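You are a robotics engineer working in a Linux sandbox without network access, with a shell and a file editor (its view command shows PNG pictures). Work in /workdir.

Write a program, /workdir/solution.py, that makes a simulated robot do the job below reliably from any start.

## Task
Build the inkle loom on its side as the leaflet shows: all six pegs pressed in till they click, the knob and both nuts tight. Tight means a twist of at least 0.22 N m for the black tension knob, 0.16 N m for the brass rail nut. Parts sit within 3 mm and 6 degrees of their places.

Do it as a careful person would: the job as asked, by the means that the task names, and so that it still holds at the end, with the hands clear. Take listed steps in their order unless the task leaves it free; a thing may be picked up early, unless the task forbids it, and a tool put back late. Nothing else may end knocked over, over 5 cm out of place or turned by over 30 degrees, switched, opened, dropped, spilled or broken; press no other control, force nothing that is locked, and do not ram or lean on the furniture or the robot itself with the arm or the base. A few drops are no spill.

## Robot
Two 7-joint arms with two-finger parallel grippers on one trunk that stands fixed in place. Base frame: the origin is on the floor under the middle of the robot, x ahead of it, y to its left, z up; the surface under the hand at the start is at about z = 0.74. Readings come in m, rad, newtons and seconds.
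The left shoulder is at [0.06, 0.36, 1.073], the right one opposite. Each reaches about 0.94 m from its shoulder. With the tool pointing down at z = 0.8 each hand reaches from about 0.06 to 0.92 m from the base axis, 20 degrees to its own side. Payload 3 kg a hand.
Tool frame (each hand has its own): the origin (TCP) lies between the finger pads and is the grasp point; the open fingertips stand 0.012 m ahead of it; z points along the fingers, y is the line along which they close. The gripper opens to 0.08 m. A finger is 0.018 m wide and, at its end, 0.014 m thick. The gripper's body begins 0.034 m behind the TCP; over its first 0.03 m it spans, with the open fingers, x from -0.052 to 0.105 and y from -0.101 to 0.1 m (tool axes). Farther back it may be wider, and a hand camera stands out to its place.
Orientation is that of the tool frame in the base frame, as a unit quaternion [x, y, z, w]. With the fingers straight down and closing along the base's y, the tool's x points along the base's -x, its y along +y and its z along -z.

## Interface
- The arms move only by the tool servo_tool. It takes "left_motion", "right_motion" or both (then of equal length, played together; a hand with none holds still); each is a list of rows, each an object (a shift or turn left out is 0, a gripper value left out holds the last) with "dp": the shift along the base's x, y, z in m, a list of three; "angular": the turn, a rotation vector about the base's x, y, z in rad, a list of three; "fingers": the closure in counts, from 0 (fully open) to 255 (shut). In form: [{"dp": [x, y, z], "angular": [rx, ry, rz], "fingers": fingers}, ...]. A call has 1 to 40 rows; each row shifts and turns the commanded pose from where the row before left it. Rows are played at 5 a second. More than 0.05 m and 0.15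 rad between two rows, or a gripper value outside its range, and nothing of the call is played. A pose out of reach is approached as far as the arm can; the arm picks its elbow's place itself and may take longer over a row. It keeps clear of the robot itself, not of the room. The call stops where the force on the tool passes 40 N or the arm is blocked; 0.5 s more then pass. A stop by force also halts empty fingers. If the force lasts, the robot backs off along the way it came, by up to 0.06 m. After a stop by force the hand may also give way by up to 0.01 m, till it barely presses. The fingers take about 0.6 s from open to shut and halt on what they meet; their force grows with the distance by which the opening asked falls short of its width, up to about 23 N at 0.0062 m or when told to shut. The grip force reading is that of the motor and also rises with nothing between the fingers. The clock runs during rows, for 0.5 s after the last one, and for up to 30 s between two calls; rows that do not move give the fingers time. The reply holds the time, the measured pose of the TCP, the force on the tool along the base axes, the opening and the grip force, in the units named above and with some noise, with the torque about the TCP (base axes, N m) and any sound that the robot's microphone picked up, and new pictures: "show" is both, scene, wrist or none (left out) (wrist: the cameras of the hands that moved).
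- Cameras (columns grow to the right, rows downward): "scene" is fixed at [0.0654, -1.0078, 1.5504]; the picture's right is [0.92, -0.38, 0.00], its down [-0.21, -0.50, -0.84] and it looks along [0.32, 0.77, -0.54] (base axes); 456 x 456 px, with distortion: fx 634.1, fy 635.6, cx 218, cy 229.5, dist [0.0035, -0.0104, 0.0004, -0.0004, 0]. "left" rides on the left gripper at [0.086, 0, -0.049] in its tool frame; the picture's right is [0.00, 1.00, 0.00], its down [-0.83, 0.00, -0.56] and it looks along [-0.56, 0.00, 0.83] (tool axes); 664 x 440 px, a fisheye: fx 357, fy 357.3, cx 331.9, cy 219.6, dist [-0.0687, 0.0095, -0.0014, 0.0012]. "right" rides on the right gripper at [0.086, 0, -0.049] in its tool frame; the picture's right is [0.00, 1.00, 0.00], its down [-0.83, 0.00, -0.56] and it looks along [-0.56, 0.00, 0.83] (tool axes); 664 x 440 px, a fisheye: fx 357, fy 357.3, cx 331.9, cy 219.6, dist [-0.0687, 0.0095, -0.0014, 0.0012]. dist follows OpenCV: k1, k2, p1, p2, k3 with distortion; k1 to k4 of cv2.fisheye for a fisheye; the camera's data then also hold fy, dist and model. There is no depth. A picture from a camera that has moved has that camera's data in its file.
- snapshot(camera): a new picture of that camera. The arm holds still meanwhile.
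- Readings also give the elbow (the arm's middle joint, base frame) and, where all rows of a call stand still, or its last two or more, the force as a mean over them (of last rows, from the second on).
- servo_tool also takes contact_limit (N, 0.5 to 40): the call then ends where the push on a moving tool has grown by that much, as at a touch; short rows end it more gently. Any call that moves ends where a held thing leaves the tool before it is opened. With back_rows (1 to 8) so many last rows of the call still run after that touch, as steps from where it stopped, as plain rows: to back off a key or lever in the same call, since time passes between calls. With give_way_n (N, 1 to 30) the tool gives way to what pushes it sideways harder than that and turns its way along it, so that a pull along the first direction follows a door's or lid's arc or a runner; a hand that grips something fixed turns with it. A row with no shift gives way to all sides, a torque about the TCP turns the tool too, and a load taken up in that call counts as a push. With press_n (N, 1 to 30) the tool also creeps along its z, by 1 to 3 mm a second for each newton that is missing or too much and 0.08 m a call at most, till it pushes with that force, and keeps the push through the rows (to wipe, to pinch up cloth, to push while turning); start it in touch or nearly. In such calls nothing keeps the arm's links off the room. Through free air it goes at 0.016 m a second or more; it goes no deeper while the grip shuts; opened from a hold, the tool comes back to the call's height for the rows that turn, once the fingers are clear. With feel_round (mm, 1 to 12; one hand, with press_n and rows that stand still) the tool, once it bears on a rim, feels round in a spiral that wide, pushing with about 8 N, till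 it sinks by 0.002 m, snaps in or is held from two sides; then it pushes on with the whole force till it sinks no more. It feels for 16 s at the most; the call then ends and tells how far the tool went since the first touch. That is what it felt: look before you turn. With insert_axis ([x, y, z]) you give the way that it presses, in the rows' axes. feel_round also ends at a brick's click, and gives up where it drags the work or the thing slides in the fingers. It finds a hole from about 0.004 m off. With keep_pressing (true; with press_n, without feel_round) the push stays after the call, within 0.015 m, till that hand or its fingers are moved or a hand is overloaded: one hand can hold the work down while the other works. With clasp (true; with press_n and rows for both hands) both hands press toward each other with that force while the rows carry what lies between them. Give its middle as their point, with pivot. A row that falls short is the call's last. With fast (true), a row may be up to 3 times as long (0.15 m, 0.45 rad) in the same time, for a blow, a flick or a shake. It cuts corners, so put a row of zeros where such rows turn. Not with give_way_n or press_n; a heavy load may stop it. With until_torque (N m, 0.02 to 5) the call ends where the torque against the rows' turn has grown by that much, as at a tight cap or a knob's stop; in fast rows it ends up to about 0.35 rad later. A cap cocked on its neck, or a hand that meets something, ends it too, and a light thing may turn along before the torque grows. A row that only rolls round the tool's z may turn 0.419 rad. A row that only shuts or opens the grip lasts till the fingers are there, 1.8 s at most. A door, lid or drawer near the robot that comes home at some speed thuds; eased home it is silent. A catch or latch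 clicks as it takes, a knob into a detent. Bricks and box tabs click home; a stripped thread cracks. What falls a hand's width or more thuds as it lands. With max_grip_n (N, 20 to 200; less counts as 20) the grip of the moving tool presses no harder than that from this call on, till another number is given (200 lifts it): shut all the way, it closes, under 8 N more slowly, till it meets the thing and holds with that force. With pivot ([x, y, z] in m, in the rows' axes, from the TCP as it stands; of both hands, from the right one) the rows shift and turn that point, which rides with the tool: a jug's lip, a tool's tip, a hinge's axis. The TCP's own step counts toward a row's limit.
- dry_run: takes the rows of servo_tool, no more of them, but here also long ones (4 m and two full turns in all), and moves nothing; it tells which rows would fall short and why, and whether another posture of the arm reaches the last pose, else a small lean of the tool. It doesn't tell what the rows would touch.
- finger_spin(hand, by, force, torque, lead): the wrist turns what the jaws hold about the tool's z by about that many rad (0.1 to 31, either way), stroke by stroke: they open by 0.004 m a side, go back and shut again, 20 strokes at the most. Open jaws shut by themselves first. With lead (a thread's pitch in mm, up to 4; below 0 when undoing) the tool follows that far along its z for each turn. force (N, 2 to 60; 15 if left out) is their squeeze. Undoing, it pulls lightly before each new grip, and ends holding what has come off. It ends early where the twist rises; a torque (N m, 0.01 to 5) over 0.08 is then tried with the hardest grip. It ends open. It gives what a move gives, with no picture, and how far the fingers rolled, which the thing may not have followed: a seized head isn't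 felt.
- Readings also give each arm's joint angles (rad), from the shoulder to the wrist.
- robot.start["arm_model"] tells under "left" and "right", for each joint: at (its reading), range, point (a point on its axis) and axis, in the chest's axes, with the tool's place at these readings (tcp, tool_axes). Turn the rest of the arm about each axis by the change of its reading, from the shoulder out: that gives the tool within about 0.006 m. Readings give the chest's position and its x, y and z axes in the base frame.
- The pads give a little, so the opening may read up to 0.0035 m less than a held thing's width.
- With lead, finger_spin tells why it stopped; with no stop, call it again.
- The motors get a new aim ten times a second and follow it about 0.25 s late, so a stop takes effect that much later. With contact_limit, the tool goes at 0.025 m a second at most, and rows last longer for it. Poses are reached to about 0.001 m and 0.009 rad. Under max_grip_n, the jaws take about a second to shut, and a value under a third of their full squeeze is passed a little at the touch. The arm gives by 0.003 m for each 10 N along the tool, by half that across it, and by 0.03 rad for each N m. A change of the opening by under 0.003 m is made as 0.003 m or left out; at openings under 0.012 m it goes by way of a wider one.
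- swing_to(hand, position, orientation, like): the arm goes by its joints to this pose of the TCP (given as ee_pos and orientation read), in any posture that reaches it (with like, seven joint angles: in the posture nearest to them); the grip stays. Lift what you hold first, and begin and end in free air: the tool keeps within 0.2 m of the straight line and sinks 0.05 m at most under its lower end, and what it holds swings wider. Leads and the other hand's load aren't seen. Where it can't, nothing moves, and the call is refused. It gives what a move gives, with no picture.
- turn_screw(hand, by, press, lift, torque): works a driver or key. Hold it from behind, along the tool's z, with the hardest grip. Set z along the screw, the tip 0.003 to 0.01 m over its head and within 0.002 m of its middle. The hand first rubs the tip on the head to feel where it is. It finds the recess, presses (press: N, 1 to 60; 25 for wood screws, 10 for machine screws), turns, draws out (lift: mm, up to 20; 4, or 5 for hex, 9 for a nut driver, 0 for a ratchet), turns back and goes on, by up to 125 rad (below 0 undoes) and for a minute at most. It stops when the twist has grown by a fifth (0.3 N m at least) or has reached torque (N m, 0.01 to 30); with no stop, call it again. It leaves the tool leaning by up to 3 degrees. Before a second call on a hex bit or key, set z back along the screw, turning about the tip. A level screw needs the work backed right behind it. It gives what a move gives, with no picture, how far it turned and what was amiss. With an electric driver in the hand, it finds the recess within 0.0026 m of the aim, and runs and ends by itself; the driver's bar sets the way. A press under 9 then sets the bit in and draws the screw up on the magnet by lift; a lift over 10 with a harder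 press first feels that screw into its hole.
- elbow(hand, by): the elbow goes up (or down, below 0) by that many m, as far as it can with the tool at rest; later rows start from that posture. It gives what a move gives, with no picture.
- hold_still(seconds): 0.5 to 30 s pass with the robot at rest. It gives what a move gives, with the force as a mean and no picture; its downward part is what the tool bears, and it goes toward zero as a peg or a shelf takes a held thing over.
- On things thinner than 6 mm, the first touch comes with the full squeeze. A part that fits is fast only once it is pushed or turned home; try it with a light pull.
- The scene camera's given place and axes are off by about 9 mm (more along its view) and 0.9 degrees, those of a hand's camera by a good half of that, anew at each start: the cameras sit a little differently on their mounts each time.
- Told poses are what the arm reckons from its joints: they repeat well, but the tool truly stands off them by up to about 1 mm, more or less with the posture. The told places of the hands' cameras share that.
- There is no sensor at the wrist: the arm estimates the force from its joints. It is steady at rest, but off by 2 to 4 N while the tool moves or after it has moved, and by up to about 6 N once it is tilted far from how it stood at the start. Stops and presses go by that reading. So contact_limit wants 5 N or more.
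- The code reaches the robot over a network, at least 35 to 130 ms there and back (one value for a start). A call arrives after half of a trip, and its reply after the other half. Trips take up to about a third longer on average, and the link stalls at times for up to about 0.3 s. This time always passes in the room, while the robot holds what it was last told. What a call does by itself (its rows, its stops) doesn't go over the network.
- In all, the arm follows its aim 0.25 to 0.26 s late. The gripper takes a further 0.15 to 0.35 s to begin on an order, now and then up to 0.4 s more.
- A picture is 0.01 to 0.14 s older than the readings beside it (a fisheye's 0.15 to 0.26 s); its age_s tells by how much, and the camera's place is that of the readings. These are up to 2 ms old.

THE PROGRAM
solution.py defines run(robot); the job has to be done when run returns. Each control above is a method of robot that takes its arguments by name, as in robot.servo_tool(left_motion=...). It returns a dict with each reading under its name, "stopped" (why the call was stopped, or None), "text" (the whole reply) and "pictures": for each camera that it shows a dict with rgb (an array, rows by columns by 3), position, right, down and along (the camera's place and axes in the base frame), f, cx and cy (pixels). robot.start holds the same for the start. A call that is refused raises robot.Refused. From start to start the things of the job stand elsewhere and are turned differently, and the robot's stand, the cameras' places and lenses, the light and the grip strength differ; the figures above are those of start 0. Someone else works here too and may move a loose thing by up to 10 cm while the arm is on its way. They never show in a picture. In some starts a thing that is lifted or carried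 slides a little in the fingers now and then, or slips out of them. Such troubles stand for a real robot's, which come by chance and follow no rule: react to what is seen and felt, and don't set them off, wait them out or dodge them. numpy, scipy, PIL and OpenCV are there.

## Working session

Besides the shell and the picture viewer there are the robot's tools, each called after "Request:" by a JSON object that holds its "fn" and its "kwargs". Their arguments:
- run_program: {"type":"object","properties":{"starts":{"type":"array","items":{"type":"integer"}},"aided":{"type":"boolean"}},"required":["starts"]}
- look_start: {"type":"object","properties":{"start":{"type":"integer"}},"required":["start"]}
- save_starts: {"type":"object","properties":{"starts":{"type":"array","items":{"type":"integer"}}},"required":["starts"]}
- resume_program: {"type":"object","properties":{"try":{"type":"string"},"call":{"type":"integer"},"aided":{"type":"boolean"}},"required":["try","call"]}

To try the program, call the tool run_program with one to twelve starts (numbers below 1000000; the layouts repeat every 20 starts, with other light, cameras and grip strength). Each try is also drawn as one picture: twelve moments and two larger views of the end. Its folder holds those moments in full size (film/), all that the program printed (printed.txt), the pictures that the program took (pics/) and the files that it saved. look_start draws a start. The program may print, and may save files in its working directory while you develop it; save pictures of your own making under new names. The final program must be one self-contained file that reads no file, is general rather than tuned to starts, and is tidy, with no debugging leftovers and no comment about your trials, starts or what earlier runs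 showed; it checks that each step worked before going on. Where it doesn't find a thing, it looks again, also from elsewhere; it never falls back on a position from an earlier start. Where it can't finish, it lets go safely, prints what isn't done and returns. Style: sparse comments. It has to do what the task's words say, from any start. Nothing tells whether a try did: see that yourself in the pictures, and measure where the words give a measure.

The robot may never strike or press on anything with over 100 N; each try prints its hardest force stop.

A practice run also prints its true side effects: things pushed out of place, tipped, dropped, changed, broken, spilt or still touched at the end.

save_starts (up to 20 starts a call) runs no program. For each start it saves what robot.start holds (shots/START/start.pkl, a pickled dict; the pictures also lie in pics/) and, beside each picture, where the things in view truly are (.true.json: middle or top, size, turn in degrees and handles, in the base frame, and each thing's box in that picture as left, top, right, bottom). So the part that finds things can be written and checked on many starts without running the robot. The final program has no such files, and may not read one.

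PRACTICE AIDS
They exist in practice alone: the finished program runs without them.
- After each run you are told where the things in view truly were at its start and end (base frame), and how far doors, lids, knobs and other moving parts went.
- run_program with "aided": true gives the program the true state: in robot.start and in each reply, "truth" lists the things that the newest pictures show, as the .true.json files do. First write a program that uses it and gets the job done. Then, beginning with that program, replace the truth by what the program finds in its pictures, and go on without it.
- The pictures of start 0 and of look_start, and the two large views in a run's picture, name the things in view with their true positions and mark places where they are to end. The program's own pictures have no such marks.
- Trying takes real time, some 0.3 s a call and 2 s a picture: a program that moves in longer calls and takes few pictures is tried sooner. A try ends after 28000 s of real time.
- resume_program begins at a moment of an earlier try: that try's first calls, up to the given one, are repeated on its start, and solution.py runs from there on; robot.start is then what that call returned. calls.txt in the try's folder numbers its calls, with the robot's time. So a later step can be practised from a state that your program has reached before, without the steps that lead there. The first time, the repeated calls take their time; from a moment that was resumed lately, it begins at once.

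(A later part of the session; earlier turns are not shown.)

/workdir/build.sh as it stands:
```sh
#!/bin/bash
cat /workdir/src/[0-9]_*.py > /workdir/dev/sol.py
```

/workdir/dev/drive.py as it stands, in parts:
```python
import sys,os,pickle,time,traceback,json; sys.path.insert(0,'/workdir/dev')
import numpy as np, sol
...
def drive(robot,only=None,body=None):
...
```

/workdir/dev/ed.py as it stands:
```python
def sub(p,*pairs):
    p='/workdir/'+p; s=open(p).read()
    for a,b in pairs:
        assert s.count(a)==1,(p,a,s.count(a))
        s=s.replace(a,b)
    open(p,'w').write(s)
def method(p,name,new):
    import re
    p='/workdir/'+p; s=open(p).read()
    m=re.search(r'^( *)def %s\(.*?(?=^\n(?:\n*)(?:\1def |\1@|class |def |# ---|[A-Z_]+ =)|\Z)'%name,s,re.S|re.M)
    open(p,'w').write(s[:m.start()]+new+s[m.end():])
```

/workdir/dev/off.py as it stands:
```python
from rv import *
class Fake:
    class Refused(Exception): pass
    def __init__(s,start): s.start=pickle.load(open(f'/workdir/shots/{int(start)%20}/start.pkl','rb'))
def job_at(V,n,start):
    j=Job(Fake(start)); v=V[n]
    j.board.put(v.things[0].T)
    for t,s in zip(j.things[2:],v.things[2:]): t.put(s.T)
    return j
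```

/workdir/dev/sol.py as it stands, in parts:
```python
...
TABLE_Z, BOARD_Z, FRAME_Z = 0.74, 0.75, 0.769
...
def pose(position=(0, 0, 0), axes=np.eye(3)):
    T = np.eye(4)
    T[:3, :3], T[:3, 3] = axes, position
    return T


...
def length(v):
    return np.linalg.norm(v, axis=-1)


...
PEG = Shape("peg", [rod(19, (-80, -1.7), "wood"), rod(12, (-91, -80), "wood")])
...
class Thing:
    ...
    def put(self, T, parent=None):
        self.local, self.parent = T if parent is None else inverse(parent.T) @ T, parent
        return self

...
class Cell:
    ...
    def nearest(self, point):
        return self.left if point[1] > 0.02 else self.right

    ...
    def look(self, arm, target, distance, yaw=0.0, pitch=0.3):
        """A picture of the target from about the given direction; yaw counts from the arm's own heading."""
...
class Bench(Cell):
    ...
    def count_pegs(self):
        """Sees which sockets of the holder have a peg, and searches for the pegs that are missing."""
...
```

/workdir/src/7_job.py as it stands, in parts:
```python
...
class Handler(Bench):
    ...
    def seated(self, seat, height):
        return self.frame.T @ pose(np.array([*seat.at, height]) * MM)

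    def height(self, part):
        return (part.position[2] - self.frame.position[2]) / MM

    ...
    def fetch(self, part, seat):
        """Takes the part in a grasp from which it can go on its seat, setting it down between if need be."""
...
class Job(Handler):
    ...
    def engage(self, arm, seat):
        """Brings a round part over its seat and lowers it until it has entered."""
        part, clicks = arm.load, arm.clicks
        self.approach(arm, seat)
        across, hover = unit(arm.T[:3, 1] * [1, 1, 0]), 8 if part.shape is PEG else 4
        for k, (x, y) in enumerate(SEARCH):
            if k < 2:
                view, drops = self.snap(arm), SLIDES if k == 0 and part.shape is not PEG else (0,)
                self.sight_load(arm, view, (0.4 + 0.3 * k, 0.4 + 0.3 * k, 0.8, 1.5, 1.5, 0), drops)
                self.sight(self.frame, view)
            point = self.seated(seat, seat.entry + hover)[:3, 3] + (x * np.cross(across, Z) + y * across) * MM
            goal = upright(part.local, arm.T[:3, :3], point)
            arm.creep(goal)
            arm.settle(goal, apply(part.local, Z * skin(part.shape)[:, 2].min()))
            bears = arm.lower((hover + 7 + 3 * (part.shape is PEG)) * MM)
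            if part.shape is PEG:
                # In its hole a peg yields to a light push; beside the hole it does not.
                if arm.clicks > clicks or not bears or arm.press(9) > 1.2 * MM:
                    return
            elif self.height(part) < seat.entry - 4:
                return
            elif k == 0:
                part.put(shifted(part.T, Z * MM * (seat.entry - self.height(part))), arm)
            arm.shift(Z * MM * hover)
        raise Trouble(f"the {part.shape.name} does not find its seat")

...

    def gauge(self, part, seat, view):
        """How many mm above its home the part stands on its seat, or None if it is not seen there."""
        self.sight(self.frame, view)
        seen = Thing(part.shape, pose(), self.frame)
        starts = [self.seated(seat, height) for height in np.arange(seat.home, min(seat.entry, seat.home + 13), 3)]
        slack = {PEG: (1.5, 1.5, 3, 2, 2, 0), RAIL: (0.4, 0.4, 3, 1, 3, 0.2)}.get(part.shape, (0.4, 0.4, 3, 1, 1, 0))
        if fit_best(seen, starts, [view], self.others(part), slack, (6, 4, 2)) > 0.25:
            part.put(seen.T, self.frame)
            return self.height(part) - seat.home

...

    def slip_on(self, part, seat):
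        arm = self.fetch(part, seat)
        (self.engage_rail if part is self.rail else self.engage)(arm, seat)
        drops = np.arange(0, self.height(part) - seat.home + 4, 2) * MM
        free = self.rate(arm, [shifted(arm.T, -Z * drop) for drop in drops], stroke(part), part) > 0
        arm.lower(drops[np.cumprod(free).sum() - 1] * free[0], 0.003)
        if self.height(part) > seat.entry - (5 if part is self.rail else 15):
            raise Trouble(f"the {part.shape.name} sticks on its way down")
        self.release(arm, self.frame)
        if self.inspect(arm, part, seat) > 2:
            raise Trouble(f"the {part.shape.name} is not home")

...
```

View /workdir/runs/024_start0/film.png

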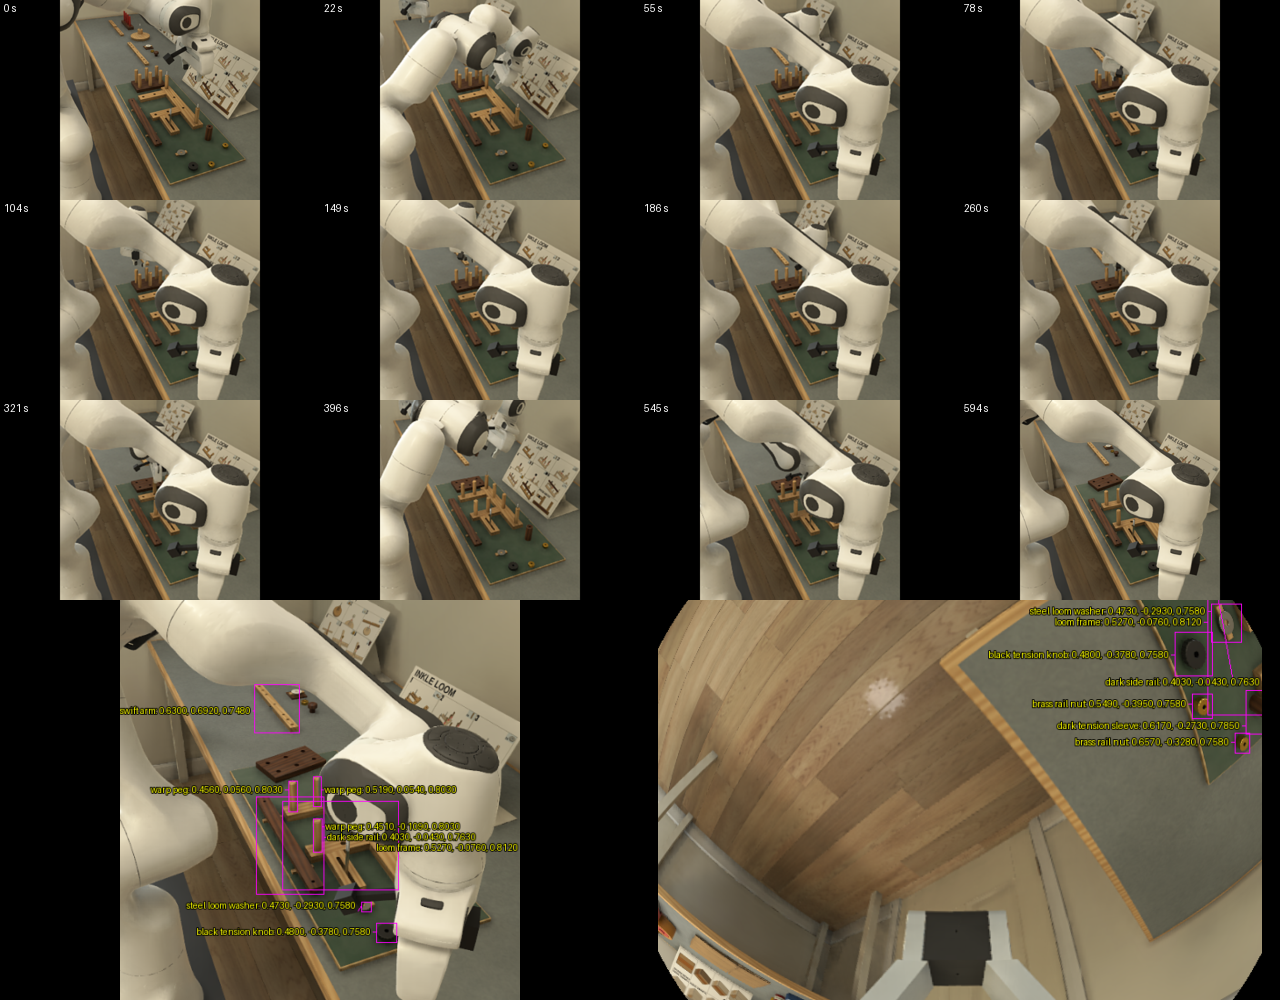

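```bash
cd /workdir && cat > /tmp/e1.py <<'EOF'
import sys; sys.path.insert(0,'/workdir/dev')
from ed import *
sub('src/7_job.py',
("""    def slip_on(self, part, seat):
        arm = self.fetch(part, seat)
""","""    def slip_on(self, part, seat):
        if part.parent is self.frame and self.height(part) < seat.home + 2:
            return
        arm = self.fetch(part, seat)
"""),
("""        if part.shape is PEG:
            self.count_pegs()
""","""        spot = self.seated(seat, seat.home)[:3, 3]
        if part.parent in (None, self.frame) and length((part.position - spot)[:2]) < 0.02:
            views = [self.look(self.nearest(spot), spot, 0.2, yaw, 0.1) for yaw in (-0.9, 0.9)]
            if None in [self.gauge(part, seat, view, 0.35) for view in views]:
                part.put(pose([*spot[:2], BOARD_Z]))
        if part.shape is PEG:
            self.count_pegs()
"""),
("def gauge(self, part, seat, view):","def gauge(self, part, seat, view, least=0.25):"),
("slack, (6, 4, 2)) > 0.25:","slack, (6, 4, 2)) > least:"),
)
EOF
python3 /tmp/e1.py && ./build.sh && cat > solution.py <<'EOF'
import sys; sys.path.insert(0,'/workdir/dev')
from drive import *
def run(robot): drive(robot)
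EOF
grep -h "fit_best \(peg\|washer\|sleeve\|knob\|nut\|rail\)" -B2 runs/023_start*/log.txt | grep -A2 "gauge" | grep fit_best | awk '{print $2,$3}' | sort | uniq -c | awk '{a[$2]=a[$2]" "$3}END{for(k in a)print k,a[k]}'; cat dev/t7.py | head -30
```

```text
washer  q0.59 q0.60 q0.63 q0.64
nut  q0.49 q0.52 q0.54 q0.58 q0.59 q0.60 q0.62 q0.63 q0.64 q0.66 q0.67 q0.68 q0.70 q0.71 q0.72 q0.73 q0.74 q0.75 q0.76 q0.80 q0.82 q0.85 q0.86
rail  q0.70 q0.81 q0.84 q0.90 q0.91
knob  q0.53 q0.54 q0.55 q0.56 q0.57 q0.58 q0.59 q0.60 q0.62 q0.63 q0.64 q0.66
peg  q0.15 q0.23 q0.24 q0.30
sleeve  q0.55 q0.61 q0.63 q0.66 q0.70
from off import *
for s,n in (('11',88),('2',61),('6',74)):
    V=load(21,s); j=job_at(V,n+1 if s!='11' else n,s); t=time.time()
    j.pick=lambda part,g:print(s,g.arm.side,g.lean,g.local[:3,3]*1000,np.degrees(np.arcsin(g.local[2,1])),round(g.merit,2),'roll',np.degrees(angle(j.rail.axis,Z)).round(),time.time()-t)
    j.find=lambda p:None
    try: j.fetch(j.rail,Seat((0, 0), STUD_TIP + 6, POST_TOP + 6))
    except Trouble as e: print(s,e)
```

```bash
cd /workdir/dev && timeout 500 python3 t7.py
```

```text
11 left 0.62 [54.956  0.     8.5  ] 22.91831180523288 -0.56 roll 35.0 18.482675313949585
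2 right 0.1 [-5.389  0.     9.992] 4.583662361046589 -0.44 roll 29.0 0.9153797626495361
6 right 0.16 [-0.02 -0.   10.  ] 9.167324722093177 -0.36 roll 21.0 1.8019013404846191
```

Request:
{"fn": "run_program", "kwargs": {"starts": [3,9,12,13,15,17,19,21,24,25,27,31], "aided": true}}

```text
start 3: the program ran to its end; ended at 1874 s after 1211 calls; force stops 1, the hardest at 40 N; side effects: none; picture: runs/025_start3/film.png
truly, at the start (base frame, m): loom frame middle [0.468, 0.074, 0.812], turned -88.0 degrees; steel loom washer middle [0.379, -0.178, 0.758], turned -88.0 degrees; dark tension sleeve middle [0.567, -0.288, 0.785], turned -22.0 degrees; dark side rail middle [0.286, 0.138, 0.762], turned -99.0 degrees; warp peg middle [0.373, 0.397, 0.801], turned -88.0 degrees; warp peg middle [0.374, 0.342, 0.801], turned -88.0 degrees; warp peg middle [0.433, 0.399, 0.801], turned -88.0 degrees; warp peg middle [0.434, 0.344, 0.801], turned -88.0 degrees; warp peg middle [0.493, 0.4, 0.801], turned -88.0 degrees; warp peg middle [0.494, 0.345, 0.801], turned -88.0 degrees; black tension knob middle [0.501, -0.197, 0.758], turned -3.0 degrees; brass rail nut middle [0.385, -0.335, 0.748], turned 14.0 degrees; brass rail nut middle [0.397, -0.225, 0.758], turned -45.0 degrees; warp peg holder middle [0.433, 0.371, 0.759], turned -88.0 degrees; loom leaflet middle [0.765, 0.1, 0.873], turned -96.0 degrees; green project board middle [0.432, 0.073, 0.748], turned -88.0 degrees
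truly, at the end (base frame, m): loom frame middle [0.452, 0.083, 0.812], turned -93.0 degrees; dark tension sleeve middle [0.5, 0.205, 0.807], turned 18.0 degrees; dark side rail middle [0.381, 0.088, 0.855], turned -94.0 degrees; warp peg middle [0.527, 0.114, 0.803], turned -93.0 degrees; warp peg middle [0.518, -0.051, 0.803], turned -138.0 degrees; warp peg middle [0.465, 0.118, 0.803], turned -71.0 degrees; warp peg middle [0.455, -0.047, 0.803], turned -93.0 degrees; warp peg middle [0.383, 0.123, 0.803], turned -107.0 degrees; warp peg middle [0.377, 0.023, 0.803], turned -92.0 degrees; black tension knob middle [0.501, 0.206, 0.85], turned 1.0 degrees; brass rail nut middle [0.371, -0.072, 0.869], turned 34.0 degrees; brass rail nut middle [0.39, 0.247, 0.869], turned -44.0 degrees; swift arm middle [0.53, 0.792, 0.748], turned -90.0 degrees; warp peg holder middle [0.433, 0.371, 0.759], turned -88.0 degrees; swift knob middle [0.64, 0.717, 0.757], turned -90.0 degrees; brass collar middle [0.64, 0.787, 0.746], turned -90.0 degrees
Trying again, as the nut slipped out of the fingers.
Trying again, as the nut slipped out of the fingers.
The loom is built.

start 9: the program ran to its end; ended at 1462 s after 1167 calls; force stops 0; side effects: none; picture: runs/025_start9/film.png
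truly, at the start (base frame, m): loom frame middle [0.542, -0.087, 0.812], turned 81.0 degrees; steel loom washer middle [0.436, -0.326, 0.758], turned -89.0 degrees; dark tension sleeve middle [0.579, -0.423, 0.785], turned -97.0 degrees; dark side rail middle [0.376, 0.192, 0.759], turned -88.0 degrees; warp peg middle [0.437, 0.249, 0.801], turned -89.0 degrees; warp peg middle [0.438, 0.194, 0.801], turned -89.0 degrees; warp peg middle [0.497, 0.25, 0.801], turned -89.0 degrees; warp peg middle [0.498, 0.195, 0.801], turned -89.0 degrees; warp peg middle [0.557, 0.251, 0.801], turned -89.0 degrees; warp peg middle [0.558, 0.196, 0.801], turned -89.0 degrees; black tension knob middle [0.472, -0.467, 0.748], turned 18.0 degrees; brass rail nut middle [0.481, -0.351, 0.758], turned -13.0 degrees; brass rail nut middle [0.547, -0.368, 0.758], turned -83.0 degrees; green project board middle [0.492, -0.075, 0.748], turned -89.0 degrees; warp peg holder middle [0.498, 0.222, 0.759], turned -89.0 degrees; loom leaflet middle [0.837, -0.067, 0.873], turned -73.0 degrees
truly, at the end (base frame, m): loom frame middle [0.438, 0.221, 0.83], turned 36.0 degrees; steel loom washer middle [0.436, -0.326, 0.758], turned -89.0 degrees; dark tension sleeve middle [0.579, -0.423, 0.785], turned -97.0 degrees; dark side rail middle [0.376, 0.192, 0.759], turned -88.0 degrees; warp peg middle [0.403, 0.208, 0.821], turned -133.0 degrees; warp peg middle [0.452, 0.142, 0.822], turned -119.0 degrees; warp peg middle [0.431, 0.346, 0.75], turned -106.0 degrees; warp peg middle [0.533, 0.202, 0.821], turned -149.0 degrees; warp peg middle [0.574, 0.371, 0.766], turned -20.0 degrees; warp peg middle [0.46, 0.589, 0.75], turned -107.0 degrees; black tension knob middle [0.472, -0.467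, 0.748], turned 18.0 degrees; brass rail nut middle [0.482, -0.351, 0.758], turned -13.0 degrees; brass rail nut middle [0.547, -0.368, 0.758], turned -83.0 degrees; swift arm middle [0.58, 0.642, 0.748], turned -90.0 degrees; swift knob middle [0.69, 0.567, 0.757], turned -90.0 degrees; brass collar middle [0.69, 0.637, 0.746], turned -90.0 degrees
Trying again, as the frame is not where it was.
Trying again, as the holder is not in sight.
Trying again, as the left hand was stopped on its way.
Trying again, as the left hand was stopped on its way.
Trying again, as the left hand was stopped on its way.
Trying again, as the left hand was stopped on its way.
Trying again, as the left hand was stopped on its way.
Trying again, as the peg is not in sight.
Trying again, as the peg is not in sight.
Giving up, as the peg is not in sight. Not done: peg, peg, peg, washer, sleeve, knob, rail, nut, nut.

start 12: the program ran to its end; ended at 1614 s after 1114 calls; force stops 1, the hardest at 40 N; side effects: none; picture: runs/025_start12/film.png
truly, at the start (base frame, m): loom frame middle [0.555, -0.054, 0.812], turned 95.0 degrees; steel loom washer middle [0.425, -0.273, 0.758], turned -90.0 degrees; dark tension sleeve middle [0.63, -0.354, 0.785], turned -112.0 degrees; dark side rail middle [0.308, 0.172, 0.752], turned -89.0 degrees; warp peg middle [0.435, 0.302, 0.801], turned -90.0 degrees; warp peg middle [0.435, 0.247, 0.801], turned -90.0 degrees; warp peg middle [0.495, 0.302, 0.801], turned -90.0 degrees; warp peg middle [0.495, 0.247, 0.801], turned -90.0 degrees; warp peg middle [0.555, 0.302, 0.801], turned -90.0 degrees; warp peg middle [0.555, 0.247, 0.801], turned -90.0 degrees; black tension knob middle [0.495, -0.273, 0.758], turned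 -90.0 degrees; brass rail nut middle [0.567, -0.323, 0.758], turned 81.0 degrees; brass rail nut middle [0.42, -0.319, 0.758], turned -96.0 degrees; warp peg holder middle [0.495, 0.274, 0.759], turned -90.0 degrees; loom leaflet middle [0.837, -0.027, 0.873], turned -92.0 degrees; green project board middle [0.485, -0.023, 0.748], turned -90.0 degrees
truly, at the end (base frame, m): loom frame middle [0.546, -0.058, 0.812], turned 91.0 degrees; dark tension sleeve middle [0.506, -0.183, 0.807], turned -116.0 degrees; dark side rail middle [0.618, -0.056, 0.855], turned -89.0 degrees; warp peg middle [0.616, 0.008, 0.803], turned -124.0 degrees; warp peg middle [0.618, -0.092, 0.803], turned -94.0 degrees; warp peg middle [0.533, 0.072, 0.803], turned -94.0 degrees; warp peg middle [0.536, -0.093, 0.804], turned -94.0 degrees; warp peg middle [0.47, 0.071, 0.803], turned -93.0 degrees; warp peg middle [0.473, -0.094, 0.803], turned -92.0 degrees; black tension knob middle [0.506, -0.184, 0.85], turned -79.0 degrees; brass rail nut middle [0.575, -0.241, 0.758], turned 91.0 degrees; brass rail nut middle [0.62, -0.217, 0.869], turned -130.0 degrees; swift arm middle [0.58, 0.692, 0.748], turned -90.0 degrees; swift knob middle [0.69, 0.617, 0.757], turned -90.0 degrees; brass collar middle [0.69, 0.687, 0.746], turned -90.0 degrees; white glide washer middle [0.69, 0.767, 0.755], turned -90.0 degrees
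Trying again, as the knob is not where it was.
Trying again, as the nut slipped out of the fingers.
Trying again, as the fingers can't get at the nut.
Trying again, as the fingers can't get at the nut.
Trying again, as the fingers can't get at the nut.
Trying again, as the fingers can't get at the nut.
Trying again, as the fingers can't get at the nut.
Trying again, as the fingers can't get at the nut.
Trying again, as the fingers can't get at the nut.
Trying again, as the fingers can't get at the nut.
Giving up, as the fingers can't get at the nut. Not done: nut.

start 13: the program ran to its end; ended at 1661 s after 1072 calls; force stops 0; side effects: none; picture: runs/025_start13/film.png
truly, at the start (base frame, m): loom frame middle [0.571, -0.023, 0.812], turned -90.0 degrees; steel loom washer middle [0.475, -0.273, 0.758], turned -90.0 degrees; dark tension sleeve middle [0.661, -0.294, 0.785], turned 80.0 degrees; dark side rail middle [0.405, -0.023, 0.763], turned -90.0 degrees; warp peg middle [0.485, 0.302, 0.801], turned -90.0 degrees; warp peg middle [0.485, 0.247, 0.801], turned -90.0 degrees; warp peg middle [0.545, 0.302, 0.801], turned -90.0 degrees; warp peg middle [0.545, 0.247, 0.801], turned -90.0 degrees; warp peg middle [0.605, 0.302, 0.801], turned -90.0 degrees; warp peg middle [0.605, 0.247, 0.801], turned -90.0 degrees; black tension knob middle [0.519, -0.406, 0.753], turned 28.0 degrees; brass rail nut middle [0.642, -0.417, 0.752], turned -174.0 degrees; brass rail nut middle [0.531, -0.345, 0.758], turned -132.0 degrees; warp peg holder middle [0.545, 0.274, 0.759], turned -90.0 degrees; green project board middle [0.535, -0.023, 0.748], turned -90.0 degrees; loom leaflet middle [0.873, 0.058, 0.873], turned -85.0 degrees
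truly, at the end (base frame, m): loom frame middle [0.56, -0.015, 0.812], turned -92.0 degrees; steel loom washer middle [0.608, 0.108, 0.77], turned -92.0 degrees; dark tension sleeve middle [0.607, 0.108, 0.807], turned 77.0 degrees; dark side rail middle [0.489, -0.012, 0.855], turned -93.0 degrees; warp peg middle [0.636, 0.016, 0.803], turned -93.0 degrees; warp peg middle [0.629, -0.148, 0.803], turned -78.0 degrees; warp peg middle [0.573, 0.019, 0.803], turned -93.0 degrees; warp peg middle [0.566, -0.146, 0.802], turned -93.0 degrees; warp peg middle [0.487, -0.077, 0.803], turned -108.0 degrees; black tension knob middle [0.608, 0.108, 0.85], turned 97.0 degrees; brass rail nut middle [0.482, -0.172, 0.869], turned -65.0 degrees; brass rail nut middle [0.496, 0.148, 0.869], turned -110.0 degrees; swift arm middle [0.63, 0.692, 0.748], turned -90.0 degrees
The loom is built.

start 15: the program ran to its end; ended at 1347 s after 1073 calls; force stops 0; side effects: none; picture: runs/025_start15/film.png
truly, at the start (base frame, m): loom frame middle [0.475, 0.066, 0.812], turned -89.0 degrees; steel loom washer middle [0.385, -0.186, 0.758], turned -89.0 degrees; dark tension sleeve middle [0.352, 0.055, 0.785], turned 93.0 degrees; dark side rail middle [0.288, 0.103, 0.763], turned -92.0 degrees; warp peg middle [0.382, 0.389, 0.801], turned -89.0 degrees; warp peg middle [0.383, 0.334, 0.801], turned -89.0 degrees; warp peg middle [0.442, 0.39, 0.801], turned -89.0 degrees; warp peg middle [0.443, 0.335, 0.801], turned -89.0 degrees; warp peg middle [0.502, 0.392, 0.801], turned -89.0 degrees; warp peg middle [0.503, 0.337, 0.801], turned -89.0 degrees; black tension knob middle [0.483, -0.244, 0.758], turned 156.0 degrees; brass rail nut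 middle [0.48, -0.298, 0.758], turned -76.0 degrees; brass rail nut middle [0.54, -0.286, 0.758], turned 102.0 degrees; warp peg holder middle [0.442, 0.363, 0.759], turned -89.0 degrees; green project board middle [0.439, 0.065, 0.748], turned -89.0 degrees; loom leaflet middle [0.741, -0.029, 0.873], turned -92.0 degrees
truly, at the end (base frame, m): loom frame middle [0.469, 0.066, 0.812], turned -90.0 degrees; steel loom washer middle [0.385, -0.186, 0.758], turned -89.0 degrees; dark tension sleeve middle [0.352, 0.055, 0.785], turned 93.0 degrees; dark side rail middle [0.288, 0.103, 0.763], turned -92.0 degrees; warp peg middle [0.608, 0.173, 0.758], turned -35.0 degrees; warp peg middle [0.399, 0.001, 0.803], turned -74.0 degrees; warp peg middle [0.481, -0.064, 0.803], turned -89.0 degrees; warp peg middle [0.48, 0.101, 0.803], turned -88.0 degrees; warp peg middle [0.543, 0.102, 0.803], turned -90.0 degrees; black tension knob middle [0.483, -0.244, 0.758], turned 156.0 degrees; brass rail nut middle [0.48, -0.298, 0.758], turned -76.0 degrees; brass rail nut middle [0.54, -0.286, 0.758], turned 102.0 degrees; swift arm middle [0.53, 0.792, 0.748], turned -90.0 degrees; swift knob middle [0.64, 0.717, 0.757], turned -90.0 degrees; warp peg holder middle [0.442, 0.363, 0.759], turned -89.0 degrees; brass collar middle [0.64, 0.787, 0.746], turned -90.0 degrees
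Trying again, as the peg slipped out of the fingers.
Trying again, as the fingers can't get at the peg.
Trying again, as the fingers can't get at the peg.
Trying again, as the fingers can't get at the peg.
Trying again, as the fingers can't get at the peg.
Trying again, as the fingers can't get at the peg.
Trying again, as the fingers can't get at the peg.
Trying again, as the fingers can't get at the peg.
Trying again, as the fingers can't get at the peg.
Trying again, as the fingers can't get at the peg.
Giving up, as the fingers can't get at the peg. Not done: peg, washer, sleeve, knob, rail, nut, nut.

start 17: the program ran to its end; ended at 1445 s after 861 calls; force stops 0; side effects: none; picture: runs/025_start17/film.png
truly, at the start (base frame, m): loom frame middle [0.517, -0.04, 0.812], turned -92.0 degrees; steel loom washer middle [0.412, -0.287, 0.758], turned -92.0 degrees; dark tension sleeve middle [0.499, -0.254, 0.785], turned 103.0 degrees; dark side rail middle [0.351, -0.035, 0.763], turned -92.0 degrees; warp peg middle [0.441, 0.287, 0.801], turned -92.0 degrees; warp peg middle [0.44, 0.232, 0.801], turned -92.0 degrees; warp peg middle [0.501, 0.285, 0.801], turned -92.0 degrees; warp peg middle [0.5, 0.23, 0.801], turned -92.0 degrees; warp peg middle [0.561, 0.283, 0.801], turned -92.0 degrees; warp peg middle [0.559, 0.228, 0.801], turned -92.0 degrees; black tension knob middle [0.421, -0.373, 0.758], turned -180.0 degrees; brass rail nut middle [0.606, -0.263, 0.758], turned 146.0 degrees; brass rail nut middle [0.572, -0.385, 0.758], turned 148.0 degrees; warp peg holder middle [0.5, 0.258, 0.759], turned -92.0 degrees; green project board middle [0.481, -0.039, 0.748], turned -92.0 degrees; loom leaflet middle [0.827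, 0.058, 0.873], turned -99.0 degrees
truly, at the end (base frame, m): loom frame middle [0.511, -0.039, 0.812], turned -95.0 degrees; steel loom washer middle [0.563, 0.083, 0.77], turned -95.0 degrees; dark tension sleeve middle [0.562, 0.083, 0.807], turned 145.0 degrees; dark side rail middle [0.44, -0.034, 0.855], turned -94.0 degrees; warp peg middle [0.588, -0.01, 0.803], turned -95.0 degrees; warp peg middle [0.574, -0.174, 0.803], turned -94.0 degrees; warp peg middle [0.525, -0.005, 0.803], turned -95.0 degrees; warp peg middle [0.512, -0.169, 0.803], turned -94.0 degrees; warp peg middle [0.443, 0.002, 0.803], turned -110.0 degrees; warp peg middle [0.435, -0.098, 0.802], turned -95.0 degrees; black tension knob middle [0.563, 0.082, 0.85], turned 107.0 degrees; brass rail nut middle [0.427, -0.193, 0.869], turned 119.0 degrees; brass rail nut middle [0.453, 0.126, 0.869], turned 121.0 degrees; swift arm middle [0.58, 0.692, 0.748], turned -90.0 degrees; swift knob middle [0.69, 0.617, 0.757], turned -90.0 degrees; brass collar middle [0.69, 0.687, 0.746], turned -90.0 degrees
The loom is built.

start 19: the program ran to its end; ended at 1786 s after 1074 calls; force stops 0; side effects: none; picture: runs/025_start19/film.png
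truly, at the start (base frame, m): loom frame middle [0.521, -0.023, 0.812], turned -90.0 degrees; steel loom washer middle [0.425, -0.273, 0.758], turned -90.0 degrees; dark tension sleeve middle [0.487, -0.285, 0.785], turned -76.0 degrees; dark side rail middle [0.361, -0.047, 0.763], turned 81.0 degrees; warp peg middle [0.435, 0.302, 0.801], turned -90.0 degrees; warp peg middle [0.435, 0.247, 0.801], turned -90.0 degrees; warp peg middle [0.495, 0.302, 0.801], turned -90.0 degrees; warp peg middle [0.495, 0.247, 0.801], turned -90.0 degrees; warp peg middle [0.555, 0.302, 0.801], turned -90.0 degrees; warp peg middle [0.555, 0.247, 0.801], turned -90.0 degrees; black tension knob middle [0.596, -0.417, 0.748], turned -179.0 degrees; brass rail nut middle [0.416, -0.426, 0.748], turned -146.0 degrees; brass rail nut middle [0.576, -0.356, 0.758], turned -154.0 degrees; warp peg holder middle [0.495, 0.274, 0.759], turned -90.0 degrees; green project board middle [0.485, -0.023, 0.748], turned -90.0 degrees; loom leaflet middle [0.806, -0.146, 0.873], turned -82.0 degrees
truly, at the end (base frame, m): loom frame middle [0.528, -0.024, 0.812], turned -97.0 degrees; steel loom washer middle [0.585, 0.095, 0.77], turned -96.0 degrees; dark tension sleeve middle [0.586, 0.095, 0.807], turned -81.0 degrees; dark side rail middle [0.458, -0.016, 0.855], turned 83.0 degrees; warp peg middle [0.606, 0.002, 0.803], turned 145.0 degrees; warp peg middle [0.586, -0.162, 0.802], turned -82.0 degrees; warp peg middle [0.543, 0.009, 0.803], turned -109.0 degrees; warp peg middle [0.524, -0.154, 0.803], turned -97.0 degrees; warp peg middle [0.462, 0.019, 0.803], turned -80.0 degrees; warp peg middle [0.45, -0.08, 0.803], turned -95.0 degrees; black tension knob middle [0.585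, 0.095, 0.85], turned 149.0 degrees; brass rail nut middle [0.439, -0.174, 0.869], turned -94.0 degrees; brass rail nut middle [0.477, 0.143, 0.869], turned 176.0 degrees; swift arm middle [0.58, 0.692, 0.748], turned -90.0 degrees; swift knob middle [0.69, 0.617, 0.757], turned -90.0 degrees; brass collar middle [0.69, 0.687, 0.746], turned -90.0 degrees
Trying again, as the frame is not where it was.
The loom is built.

start 21: the program ran to its end; ended at 1523 s after 939 calls; force stops 0; side effects: none; picture: runs/025_start21/film.png
truly, at the start (base frame, m): loom frame middle [0.595, 0.075, 0.812], turned -90.0 degrees; steel loom washer middle [0.5, -0.175, 0.758], turned -90.0 degrees; dark tension sleeve middle [0.479, -0.28, 0.785], turned -62.0 degrees; dark side rail middle [0.429, 0.074, 0.763], turned -90.0 degrees; warp peg middle [0.509, 0.4, 0.801], turned -90.0 degrees; warp peg middle [0.509, 0.345, 0.801], turned -90.0 degrees; warp peg middle [0.569, 0.4, 0.801], turned -90.0 degrees; warp peg middle [0.569, 0.345, 0.801], turned -90.0 degrees; warp peg middle [0.629, 0.4, 0.801], turned -90.0 degrees; warp peg middle [0.629, 0.345, 0.801], turned -90.0 degrees; black tension knob middle [0.638, -0.161, 0.758], turned 97.0 degrees; brass rail nut middle [0.662, -0.227, 0.758], turned 104.0 degrees; brass rail nut middle [0.627, -0.294, 0.758], turned -168.0 degrees; warp peg holder middle [0.569, 0.372, 0.759], turned -90.0 degrees; green project board middle [0.559, 0.075, 0.748], turned -90.0 degrees; loom leaflet middle [0.886, 0.031, 0.873], turned -102.0 degrees
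truly, at the end (base frame, m): loom frame middle [0.578, 0.075, 0.812], turned -95.0 degrees; steel loom washer middle [0.631, 0.195, 0.77], turned -88.0 degrees; dark tension sleeve middle [0.63, 0.195, 0.807], turned -67.0 degrees; dark side rail middle [0.507, 0.082, 0.855], turned -95.0 degrees; warp peg middle [0.655, 0.103, 0.803], turned -95.0 degrees; warp peg middle [0.64, -0.062, 0.802], turned -95.0 degrees; warp peg middle [0.501, 0.016, 0.803], turned -79.0 degrees; warp peg middle [0.577, -0.056, 0.803], turned -94.0 degrees; warp peg middle [0.51, 0.116, 0.802], turned -95.0 degrees; warp peg middle [0.592, 0.108, 0.803], turned -95.0 degrees; black tension knob middle [0.631, 0.195, 0.85], turned 67.0 degrees; brass rail nut middle [0.522, 0.24, 0.869], turned 77.0 degrees; brass rail nut middle [0.492, -0.078, 0.869], turned 165.0 degrees; swift arm middle [0.63, 0.792, 0.748], turned -90.0 degrees; warp peg holder middle [0.569, 0.372, 0.759], turned -90.0 degrees
The loom is built.

start 24: the program ran to its end; ended at 2358 s after 1737 calls; force stops 0; side effects: none; picture: runs/025_start24/film.png
truly, at the start (base frame, m): loom frame middle [0.571, 0.127, 0.812], turned -90.0 degrees; steel loom washer middle [0.475, -0.123, 0.758], turned -90.0 degrees; dark tension sleeve middle [0.482, -0.287, 0.754], turned 179.0 degrees; dark side rail middle [0.385, -0.001, 0.762], turned 80.0 degrees; warp peg middle [0.485, 0.452, 0.801], turned -90.0 degrees; warp peg middle [0.485, 0.397, 0.801], turned -90.0 degrees; warp peg middle [0.545, 0.452, 0.801], turned -90.0 degrees; warp peg middle [0.545, 0.397, 0.801], turned -90.0 degrees; warp peg middle [0.605, 0.452, 0.801], turned -90.0 degrees; warp peg middle [0.605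, 0.397, 0.801], turned -90.0 degrees; black tension knob middle [0.654, -0.212, 0.758], turned 119.0 degrees; brass rail nut middle [0.676, -0.147, 0.758], turned 100.0 degrees; brass rail nut middle [0.541, -0.157, 0.758], turned 88.0 degrees; green project board middle [0.535, 0.127, 0.748], turned -90.0 degrees; loom leaflet middle [0.888, 0.129, 0.873], turned -92.0 degrees
truly, at the end (base frame, m): loom frame middle [0.619, 0.15, 0.812], turned -74.0 degrees; steel loom washer middle [0.475, -0.123, 0.758], turned -90.0 degrees; dark tension sleeve middle [0.482, -0.287, 0.754], turned 179.0 degrees; dark side rail middle [0.385, -0.002, 0.762], turned 80.0 degrees; warp peg middle [0.684, 0.196, 0.778], turned 155.0 degrees; warp peg middle [0.728, 0.046, 0.803], turned -74.0 degrees; warp peg middle [0.545, 0.452, 0.801], turned -90.0 degrees; warp peg middle [0.667, 0.028, 0.803], turned -74.0 degrees; warp peg middle [0.605, 0.452, 0.801], turned -90.0 degrees; warp peg middle [0.605, 0.397, 0.801], turned -90.0 degrees; black tension knob middle [0.654, -0.212, 0.758], turned 119.0 degrees; brass rail nut middle [0.676, -0.147, 0.758], turned 100.0 degrees; brass rail nut middle [0.541, -0.157, 0.758], turned 88.0 degrees; warp peg holder middle [0.545, 0.424, 0.759], turned -90.0 degrees; swift arm middle [0.63, 0.842, 0.748], turned -90.0 degrees
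Trying again, as the frame is not where it was.
Trying again, as the peg is not in its hole.
Trying again, as the peg is not in sight.
Trying again, as the peg is not in sight.
Trying again, as the peg is not in sight.
Trying again, as the peg is not in sight.
Trying again, as the peg is not in sight.
Trying again, as the peg is not in sight.
Trying again, as the peg is not in sight.
Giving up, as the peg is not in sight. Not done: peg, peg, peg, peg, washer, sleeve, knob, rail, nut, nut.

start 25: the program ran to its end; ended at 1782 s after 1067 calls; force stops 0; side effects: none; picture: runs/025_start25/film.png
truly, at the start (base frame, m): loom frame middle [0.471, -0.073, 0.812], turned -90.0 degrees; steel loom washer middle [0.375, -0.323, 0.758], turned -90.0 degrees; dark tension sleeve middle [0.502, -0.341, 0.785], turned -38.0 degrees; dark side rail middle [0.329, -0.022, 0.763], turned 85.0 degrees; warp peg middle [0.385, 0.252, 0.801], turned -90.0 degrees; warp peg middle [0.385, 0.197, 0.801], turned -90.0 degrees; warp peg middle [0.445, 0.252, 0.801], turned -90.0 degrees; warp peg middle [0.445, 0.197, 0.801], turned -90.0 degrees; warp peg middle [0.505, 0.252, 0.801], turned -90.0 degrees; warp peg middle [0.505, 0.197, 0.801], turned -90.0 degrees; black tension knob middle [0.408, -0.456, 0.75], turned -32.0 degrees; brass rail nut middle [0.366, -0.381, 0.758], turned 111.0 degrees; brass rail nut middle [0.541, -0.283, 0.758], turned 12.0 degrees; warp peg holder middle [0.445, 0.225, 0.759], turned -90.0 degrees; green project board middle [0.435, -0.073, 0.748], turned -90.0 degrees; loom leaflet middle [0.781, -0.051, 0.873], turned -101.0 degrees
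truly, at the end (base frame, m): loom frame middle [0.46, -0.075, 0.812], turned -95.0 degrees; steel loom washer middle [0.513, 0.045, 0.77], turned -94.0 degrees; dark tension sleeve middle [0.513, 0.047, 0.807], turned 20.0 degrees; dark side rail middle [0.389, -0.068, 0.855], turned 85.0 degrees; warp peg middle [0.537, -0.046, 0.803], turned -95.0 degrees; warp peg middle [0.522, -0.211, 0.803], turned -95.0 degrees; warp peg middle [0.474, -0.041, 0.803], turned -95.0 degrees; warp peg middle [0.46, -0.205, 0.803], turned -80.0 degrees; warp peg middle [0.392, -0.033, 0.803], turned -95.0 degrees; warp peg middle [0.384, -0.133, 0.803], turned -95.0 degrees; black tension knob middle [0.513, 0.046, 0.85], turned -20.0 degrees; brass rail nut middle [0.403, 0.091, 0.869], turned 79.0 degrees; brass rail nut middle [0.375, -0.228, 0.869], turned -19.0 degrees; swift arm middle [0.53, 0.642, 0.748], turned -90.0 degrees; swift knob middle [0.64, 0.567, 0.757], turned -90.0 degrees; brass collar middle [0.64, 0.637, 0.746], turned -90.0 degrees
Trying again, as the nut is not where it was.
The loom is built.

start 27: the program ran to its end; ended at 1037 s after 797 calls; force stops 0; side effects: none; picture: runs/025_start27/film.png
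truly, at the start (base frame, m): loom frame middle [0.462, 0.067, 0.812], turned -91.0 degrees; steel loom washer middle [0.362, -0.181, 0.758], turned -91.0 degrees; dark tension sleeve middle [0.558, -0.207, 0.785], turned 148.0 degrees; dark side rail middle [0.296, 0.07, 0.763], turned -91.0 degrees; warp peg middle [0.382, 0.394, 0.801], turned -91.0 degrees; warp peg middle [0.381, 0.339, 0.801], turned -91.0 degrees; warp peg middle [0.442, 0.393, 0.801], turned -91.0 degrees; warp peg middle [0.441, 0.338, 0.801], turned -91.0 degrees; warp peg middle [0.502, 0.392, 0.801], turned -91.0 degrees; warp peg middle [0.501, 0.337, 0.801], turned -91.0 degrees; black tension knob middle [0.486, -0.183, 0.758], turned -71.0 degrees; brass rail nut middle [0.569, -0.151, 0.758], turned -87.0 degrees; brass rail nut middle [0.418, -0.318, 0.748], turned 56.0 degrees; warp peg holder middle [0.441, 0.365, 0.759], turned -91.0 degrees; loom leaflet middle [0.738, 0.002, 0.873], turned -97.0 degrees; swift knob middle [0.64, 0.717, 0.757], turned -90.0 degrees
truly, at the end (base frame, m): loom frame middle [0.459, 0.069, 0.812], turned -91.0 degrees; steel loom washer middle [0.504, 0.193, 0.77], turned -89.0 degrees; dark tension sleeve middle [0.502, 0.193, 0.807], turned 148.0 degrees; dark side rail middle [0.296, 0.07, 0.763], turned -91.0 degrees; warp peg middle [0.533, 0.103, 0.803], turned -91.0 degrees; warp peg middle [0.53, -0.062, 0.803], turned -120.0 degrees; warp peg middle [0.386, 0.005, 0.803], turned -76.0 degrees; warp peg middle [0.467, -0.061, 0.803], turned -92.0 degrees; warp peg middle [0.388, 0.105, 0.803], turned -76.0 degrees; warp peg middle [0.471, 0.104, 0.803], turned -91.0 degrees; black tension knob middle [0.443, -0.115, 0.758], turned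 -68.0 degrees; brass rail nut middle [0.569, -0.151, 0.758], turned -87.0 degrees; brass rail nut middle [0.418, -0.318, 0.748], turned 56.0 degrees; swift arm middle [0.53, 0.792, 0.748], turned -90.0 degrees; warp peg holder middle [0.441, 0.365, 0.759], turned -91.0 degrees; swift knob middle [0.64, 0.717, 0.757], turned -90.0 degrees
Trying again, as the knob slipped out of the fingers.
Trying again, as the knob is not where it was.
Trying again, as the fingers can't get at the knob.
Trying again, as the fingers can't get at the knob.
Trying again, as the fingers can't get at the knob.
Trying again, as the fingers can't get at the knob.
Trying again, as the fingers can't get at the knob.
Trying again, as the fingers can't get at the knob.
Trying again, as the fingers can't get at the knob.
Giving up, as the fingers can't get at the knob. Not done: knob, rail, nut, nut.

start 31: the program ran to its end; ended at 3125 s after 2314 calls; force stops 0; side effects: sw arm high was pushed out of place; picture: runs/025_start31/film.png
truly, at the start (base frame, m): loom frame middle [0.492, -0.076, 0.812], turned -87.0 degrees; steel loom washer middle [0.425, -0.323, 0.758], turned -90.0 degrees; dark tension sleeve middle [0.626, -0.165, 0.785], turned -106.0 degrees; dark side rail middle [0.315, -0.023, 0.754], turned -90.0 degrees; warp peg middle [0.435, 0.252, 0.801], turned -90.0 degrees; warp peg middle [0.435, 0.197, 0.801], turned -90.0 degrees; warp peg middle [0.495, 0.252, 0.801], turned -90.0 degrees; warp peg middle [0.495, 0.197, 0.801], turned -90.0 degrees; warp peg middle [0.555, 0.252, 0.801], turned -90.0 degrees; warp peg middle [0.555, 0.197, 0.801], turned -90.0 degrees; black tension knob middle [0.468, -0.458, 0.75], turned 4.0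 degrees; brass rail nut middle [0.522, -0.346, 0.758], turned -164.0 degrees; brass rail nut middle [0.607, -0.415, 0.758], turned -155.0 degrees; warp peg holder middle [0.495, 0.225, 0.759], turned -90.0 degrees; green project board middle [0.485, -0.073, 0.748], turned -90.0 degrees; loom leaflet middle [0.797, -0.109, 0.873], turned -91.0 degrees
truly, at the end (base frame, m): loom frame middle [0.383, 0.487, 0.806], turned 46.0 degrees; steel loom washer middle [0.425, -0.323, 0.758], turned -90.0 degrees; dark tension sleeve middle [0.626, -0.165, 0.785], turned -106.0 degrees; dark side rail middle [0.315, -0.023, 0.754], turned -90.0 degrees; warp peg middle [0.42, 0.248, 0.777], turned -58.0 degrees; warp peg middle [0.418, 0.632, 0.793], turned 59.0 degrees; warp peg middle [0.486, 0.234, 0.803], turned -76.0 degrees; warp peg middle [0.464, 0.589, 0.794], turned 44.0 degrees; warp peg middle [0.603, 0.391, 0.75], turned 41.0 degrees; warp peg middle [0.539, 0.401, 0.75], turned -110.0 degrees; black tension knob middle [0.468, -0.458, 0.75], turned 4.0 degrees; brass rail nut middle [0.522, -0.346, 0.758], turned -164.0 degrees; brass rail nut middle [0.607, -0.415, 0.758], turned -155.0 degrees; swift knob middle [0.69, 0.567, 0.757], turned -90.0 degrees; brass collar middle [0.69, 0.637, 0.746], turned -90.0 degrees; white glide washer middle [0.69, 0.717, 0.755], turned -90.0 degrees
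Trying again, as the frame is not where it was.
Trying again, as the peg is not in sight.
Trying again, as the peg is not in sight.
Trying again, as the peg is not in sight.
Trying again, as the peg is not in sight.
Trying again, as the peg is not in sight.
Trying again, as the peg is not in sight.
Trying again, as the peg is not in sight.
Trying again, as the peg is not in sight.
Giving up, as the peg is not in sight. Not done: peg, peg, peg, peg, washer, sleeve, knob, rail, nut, nut.
```

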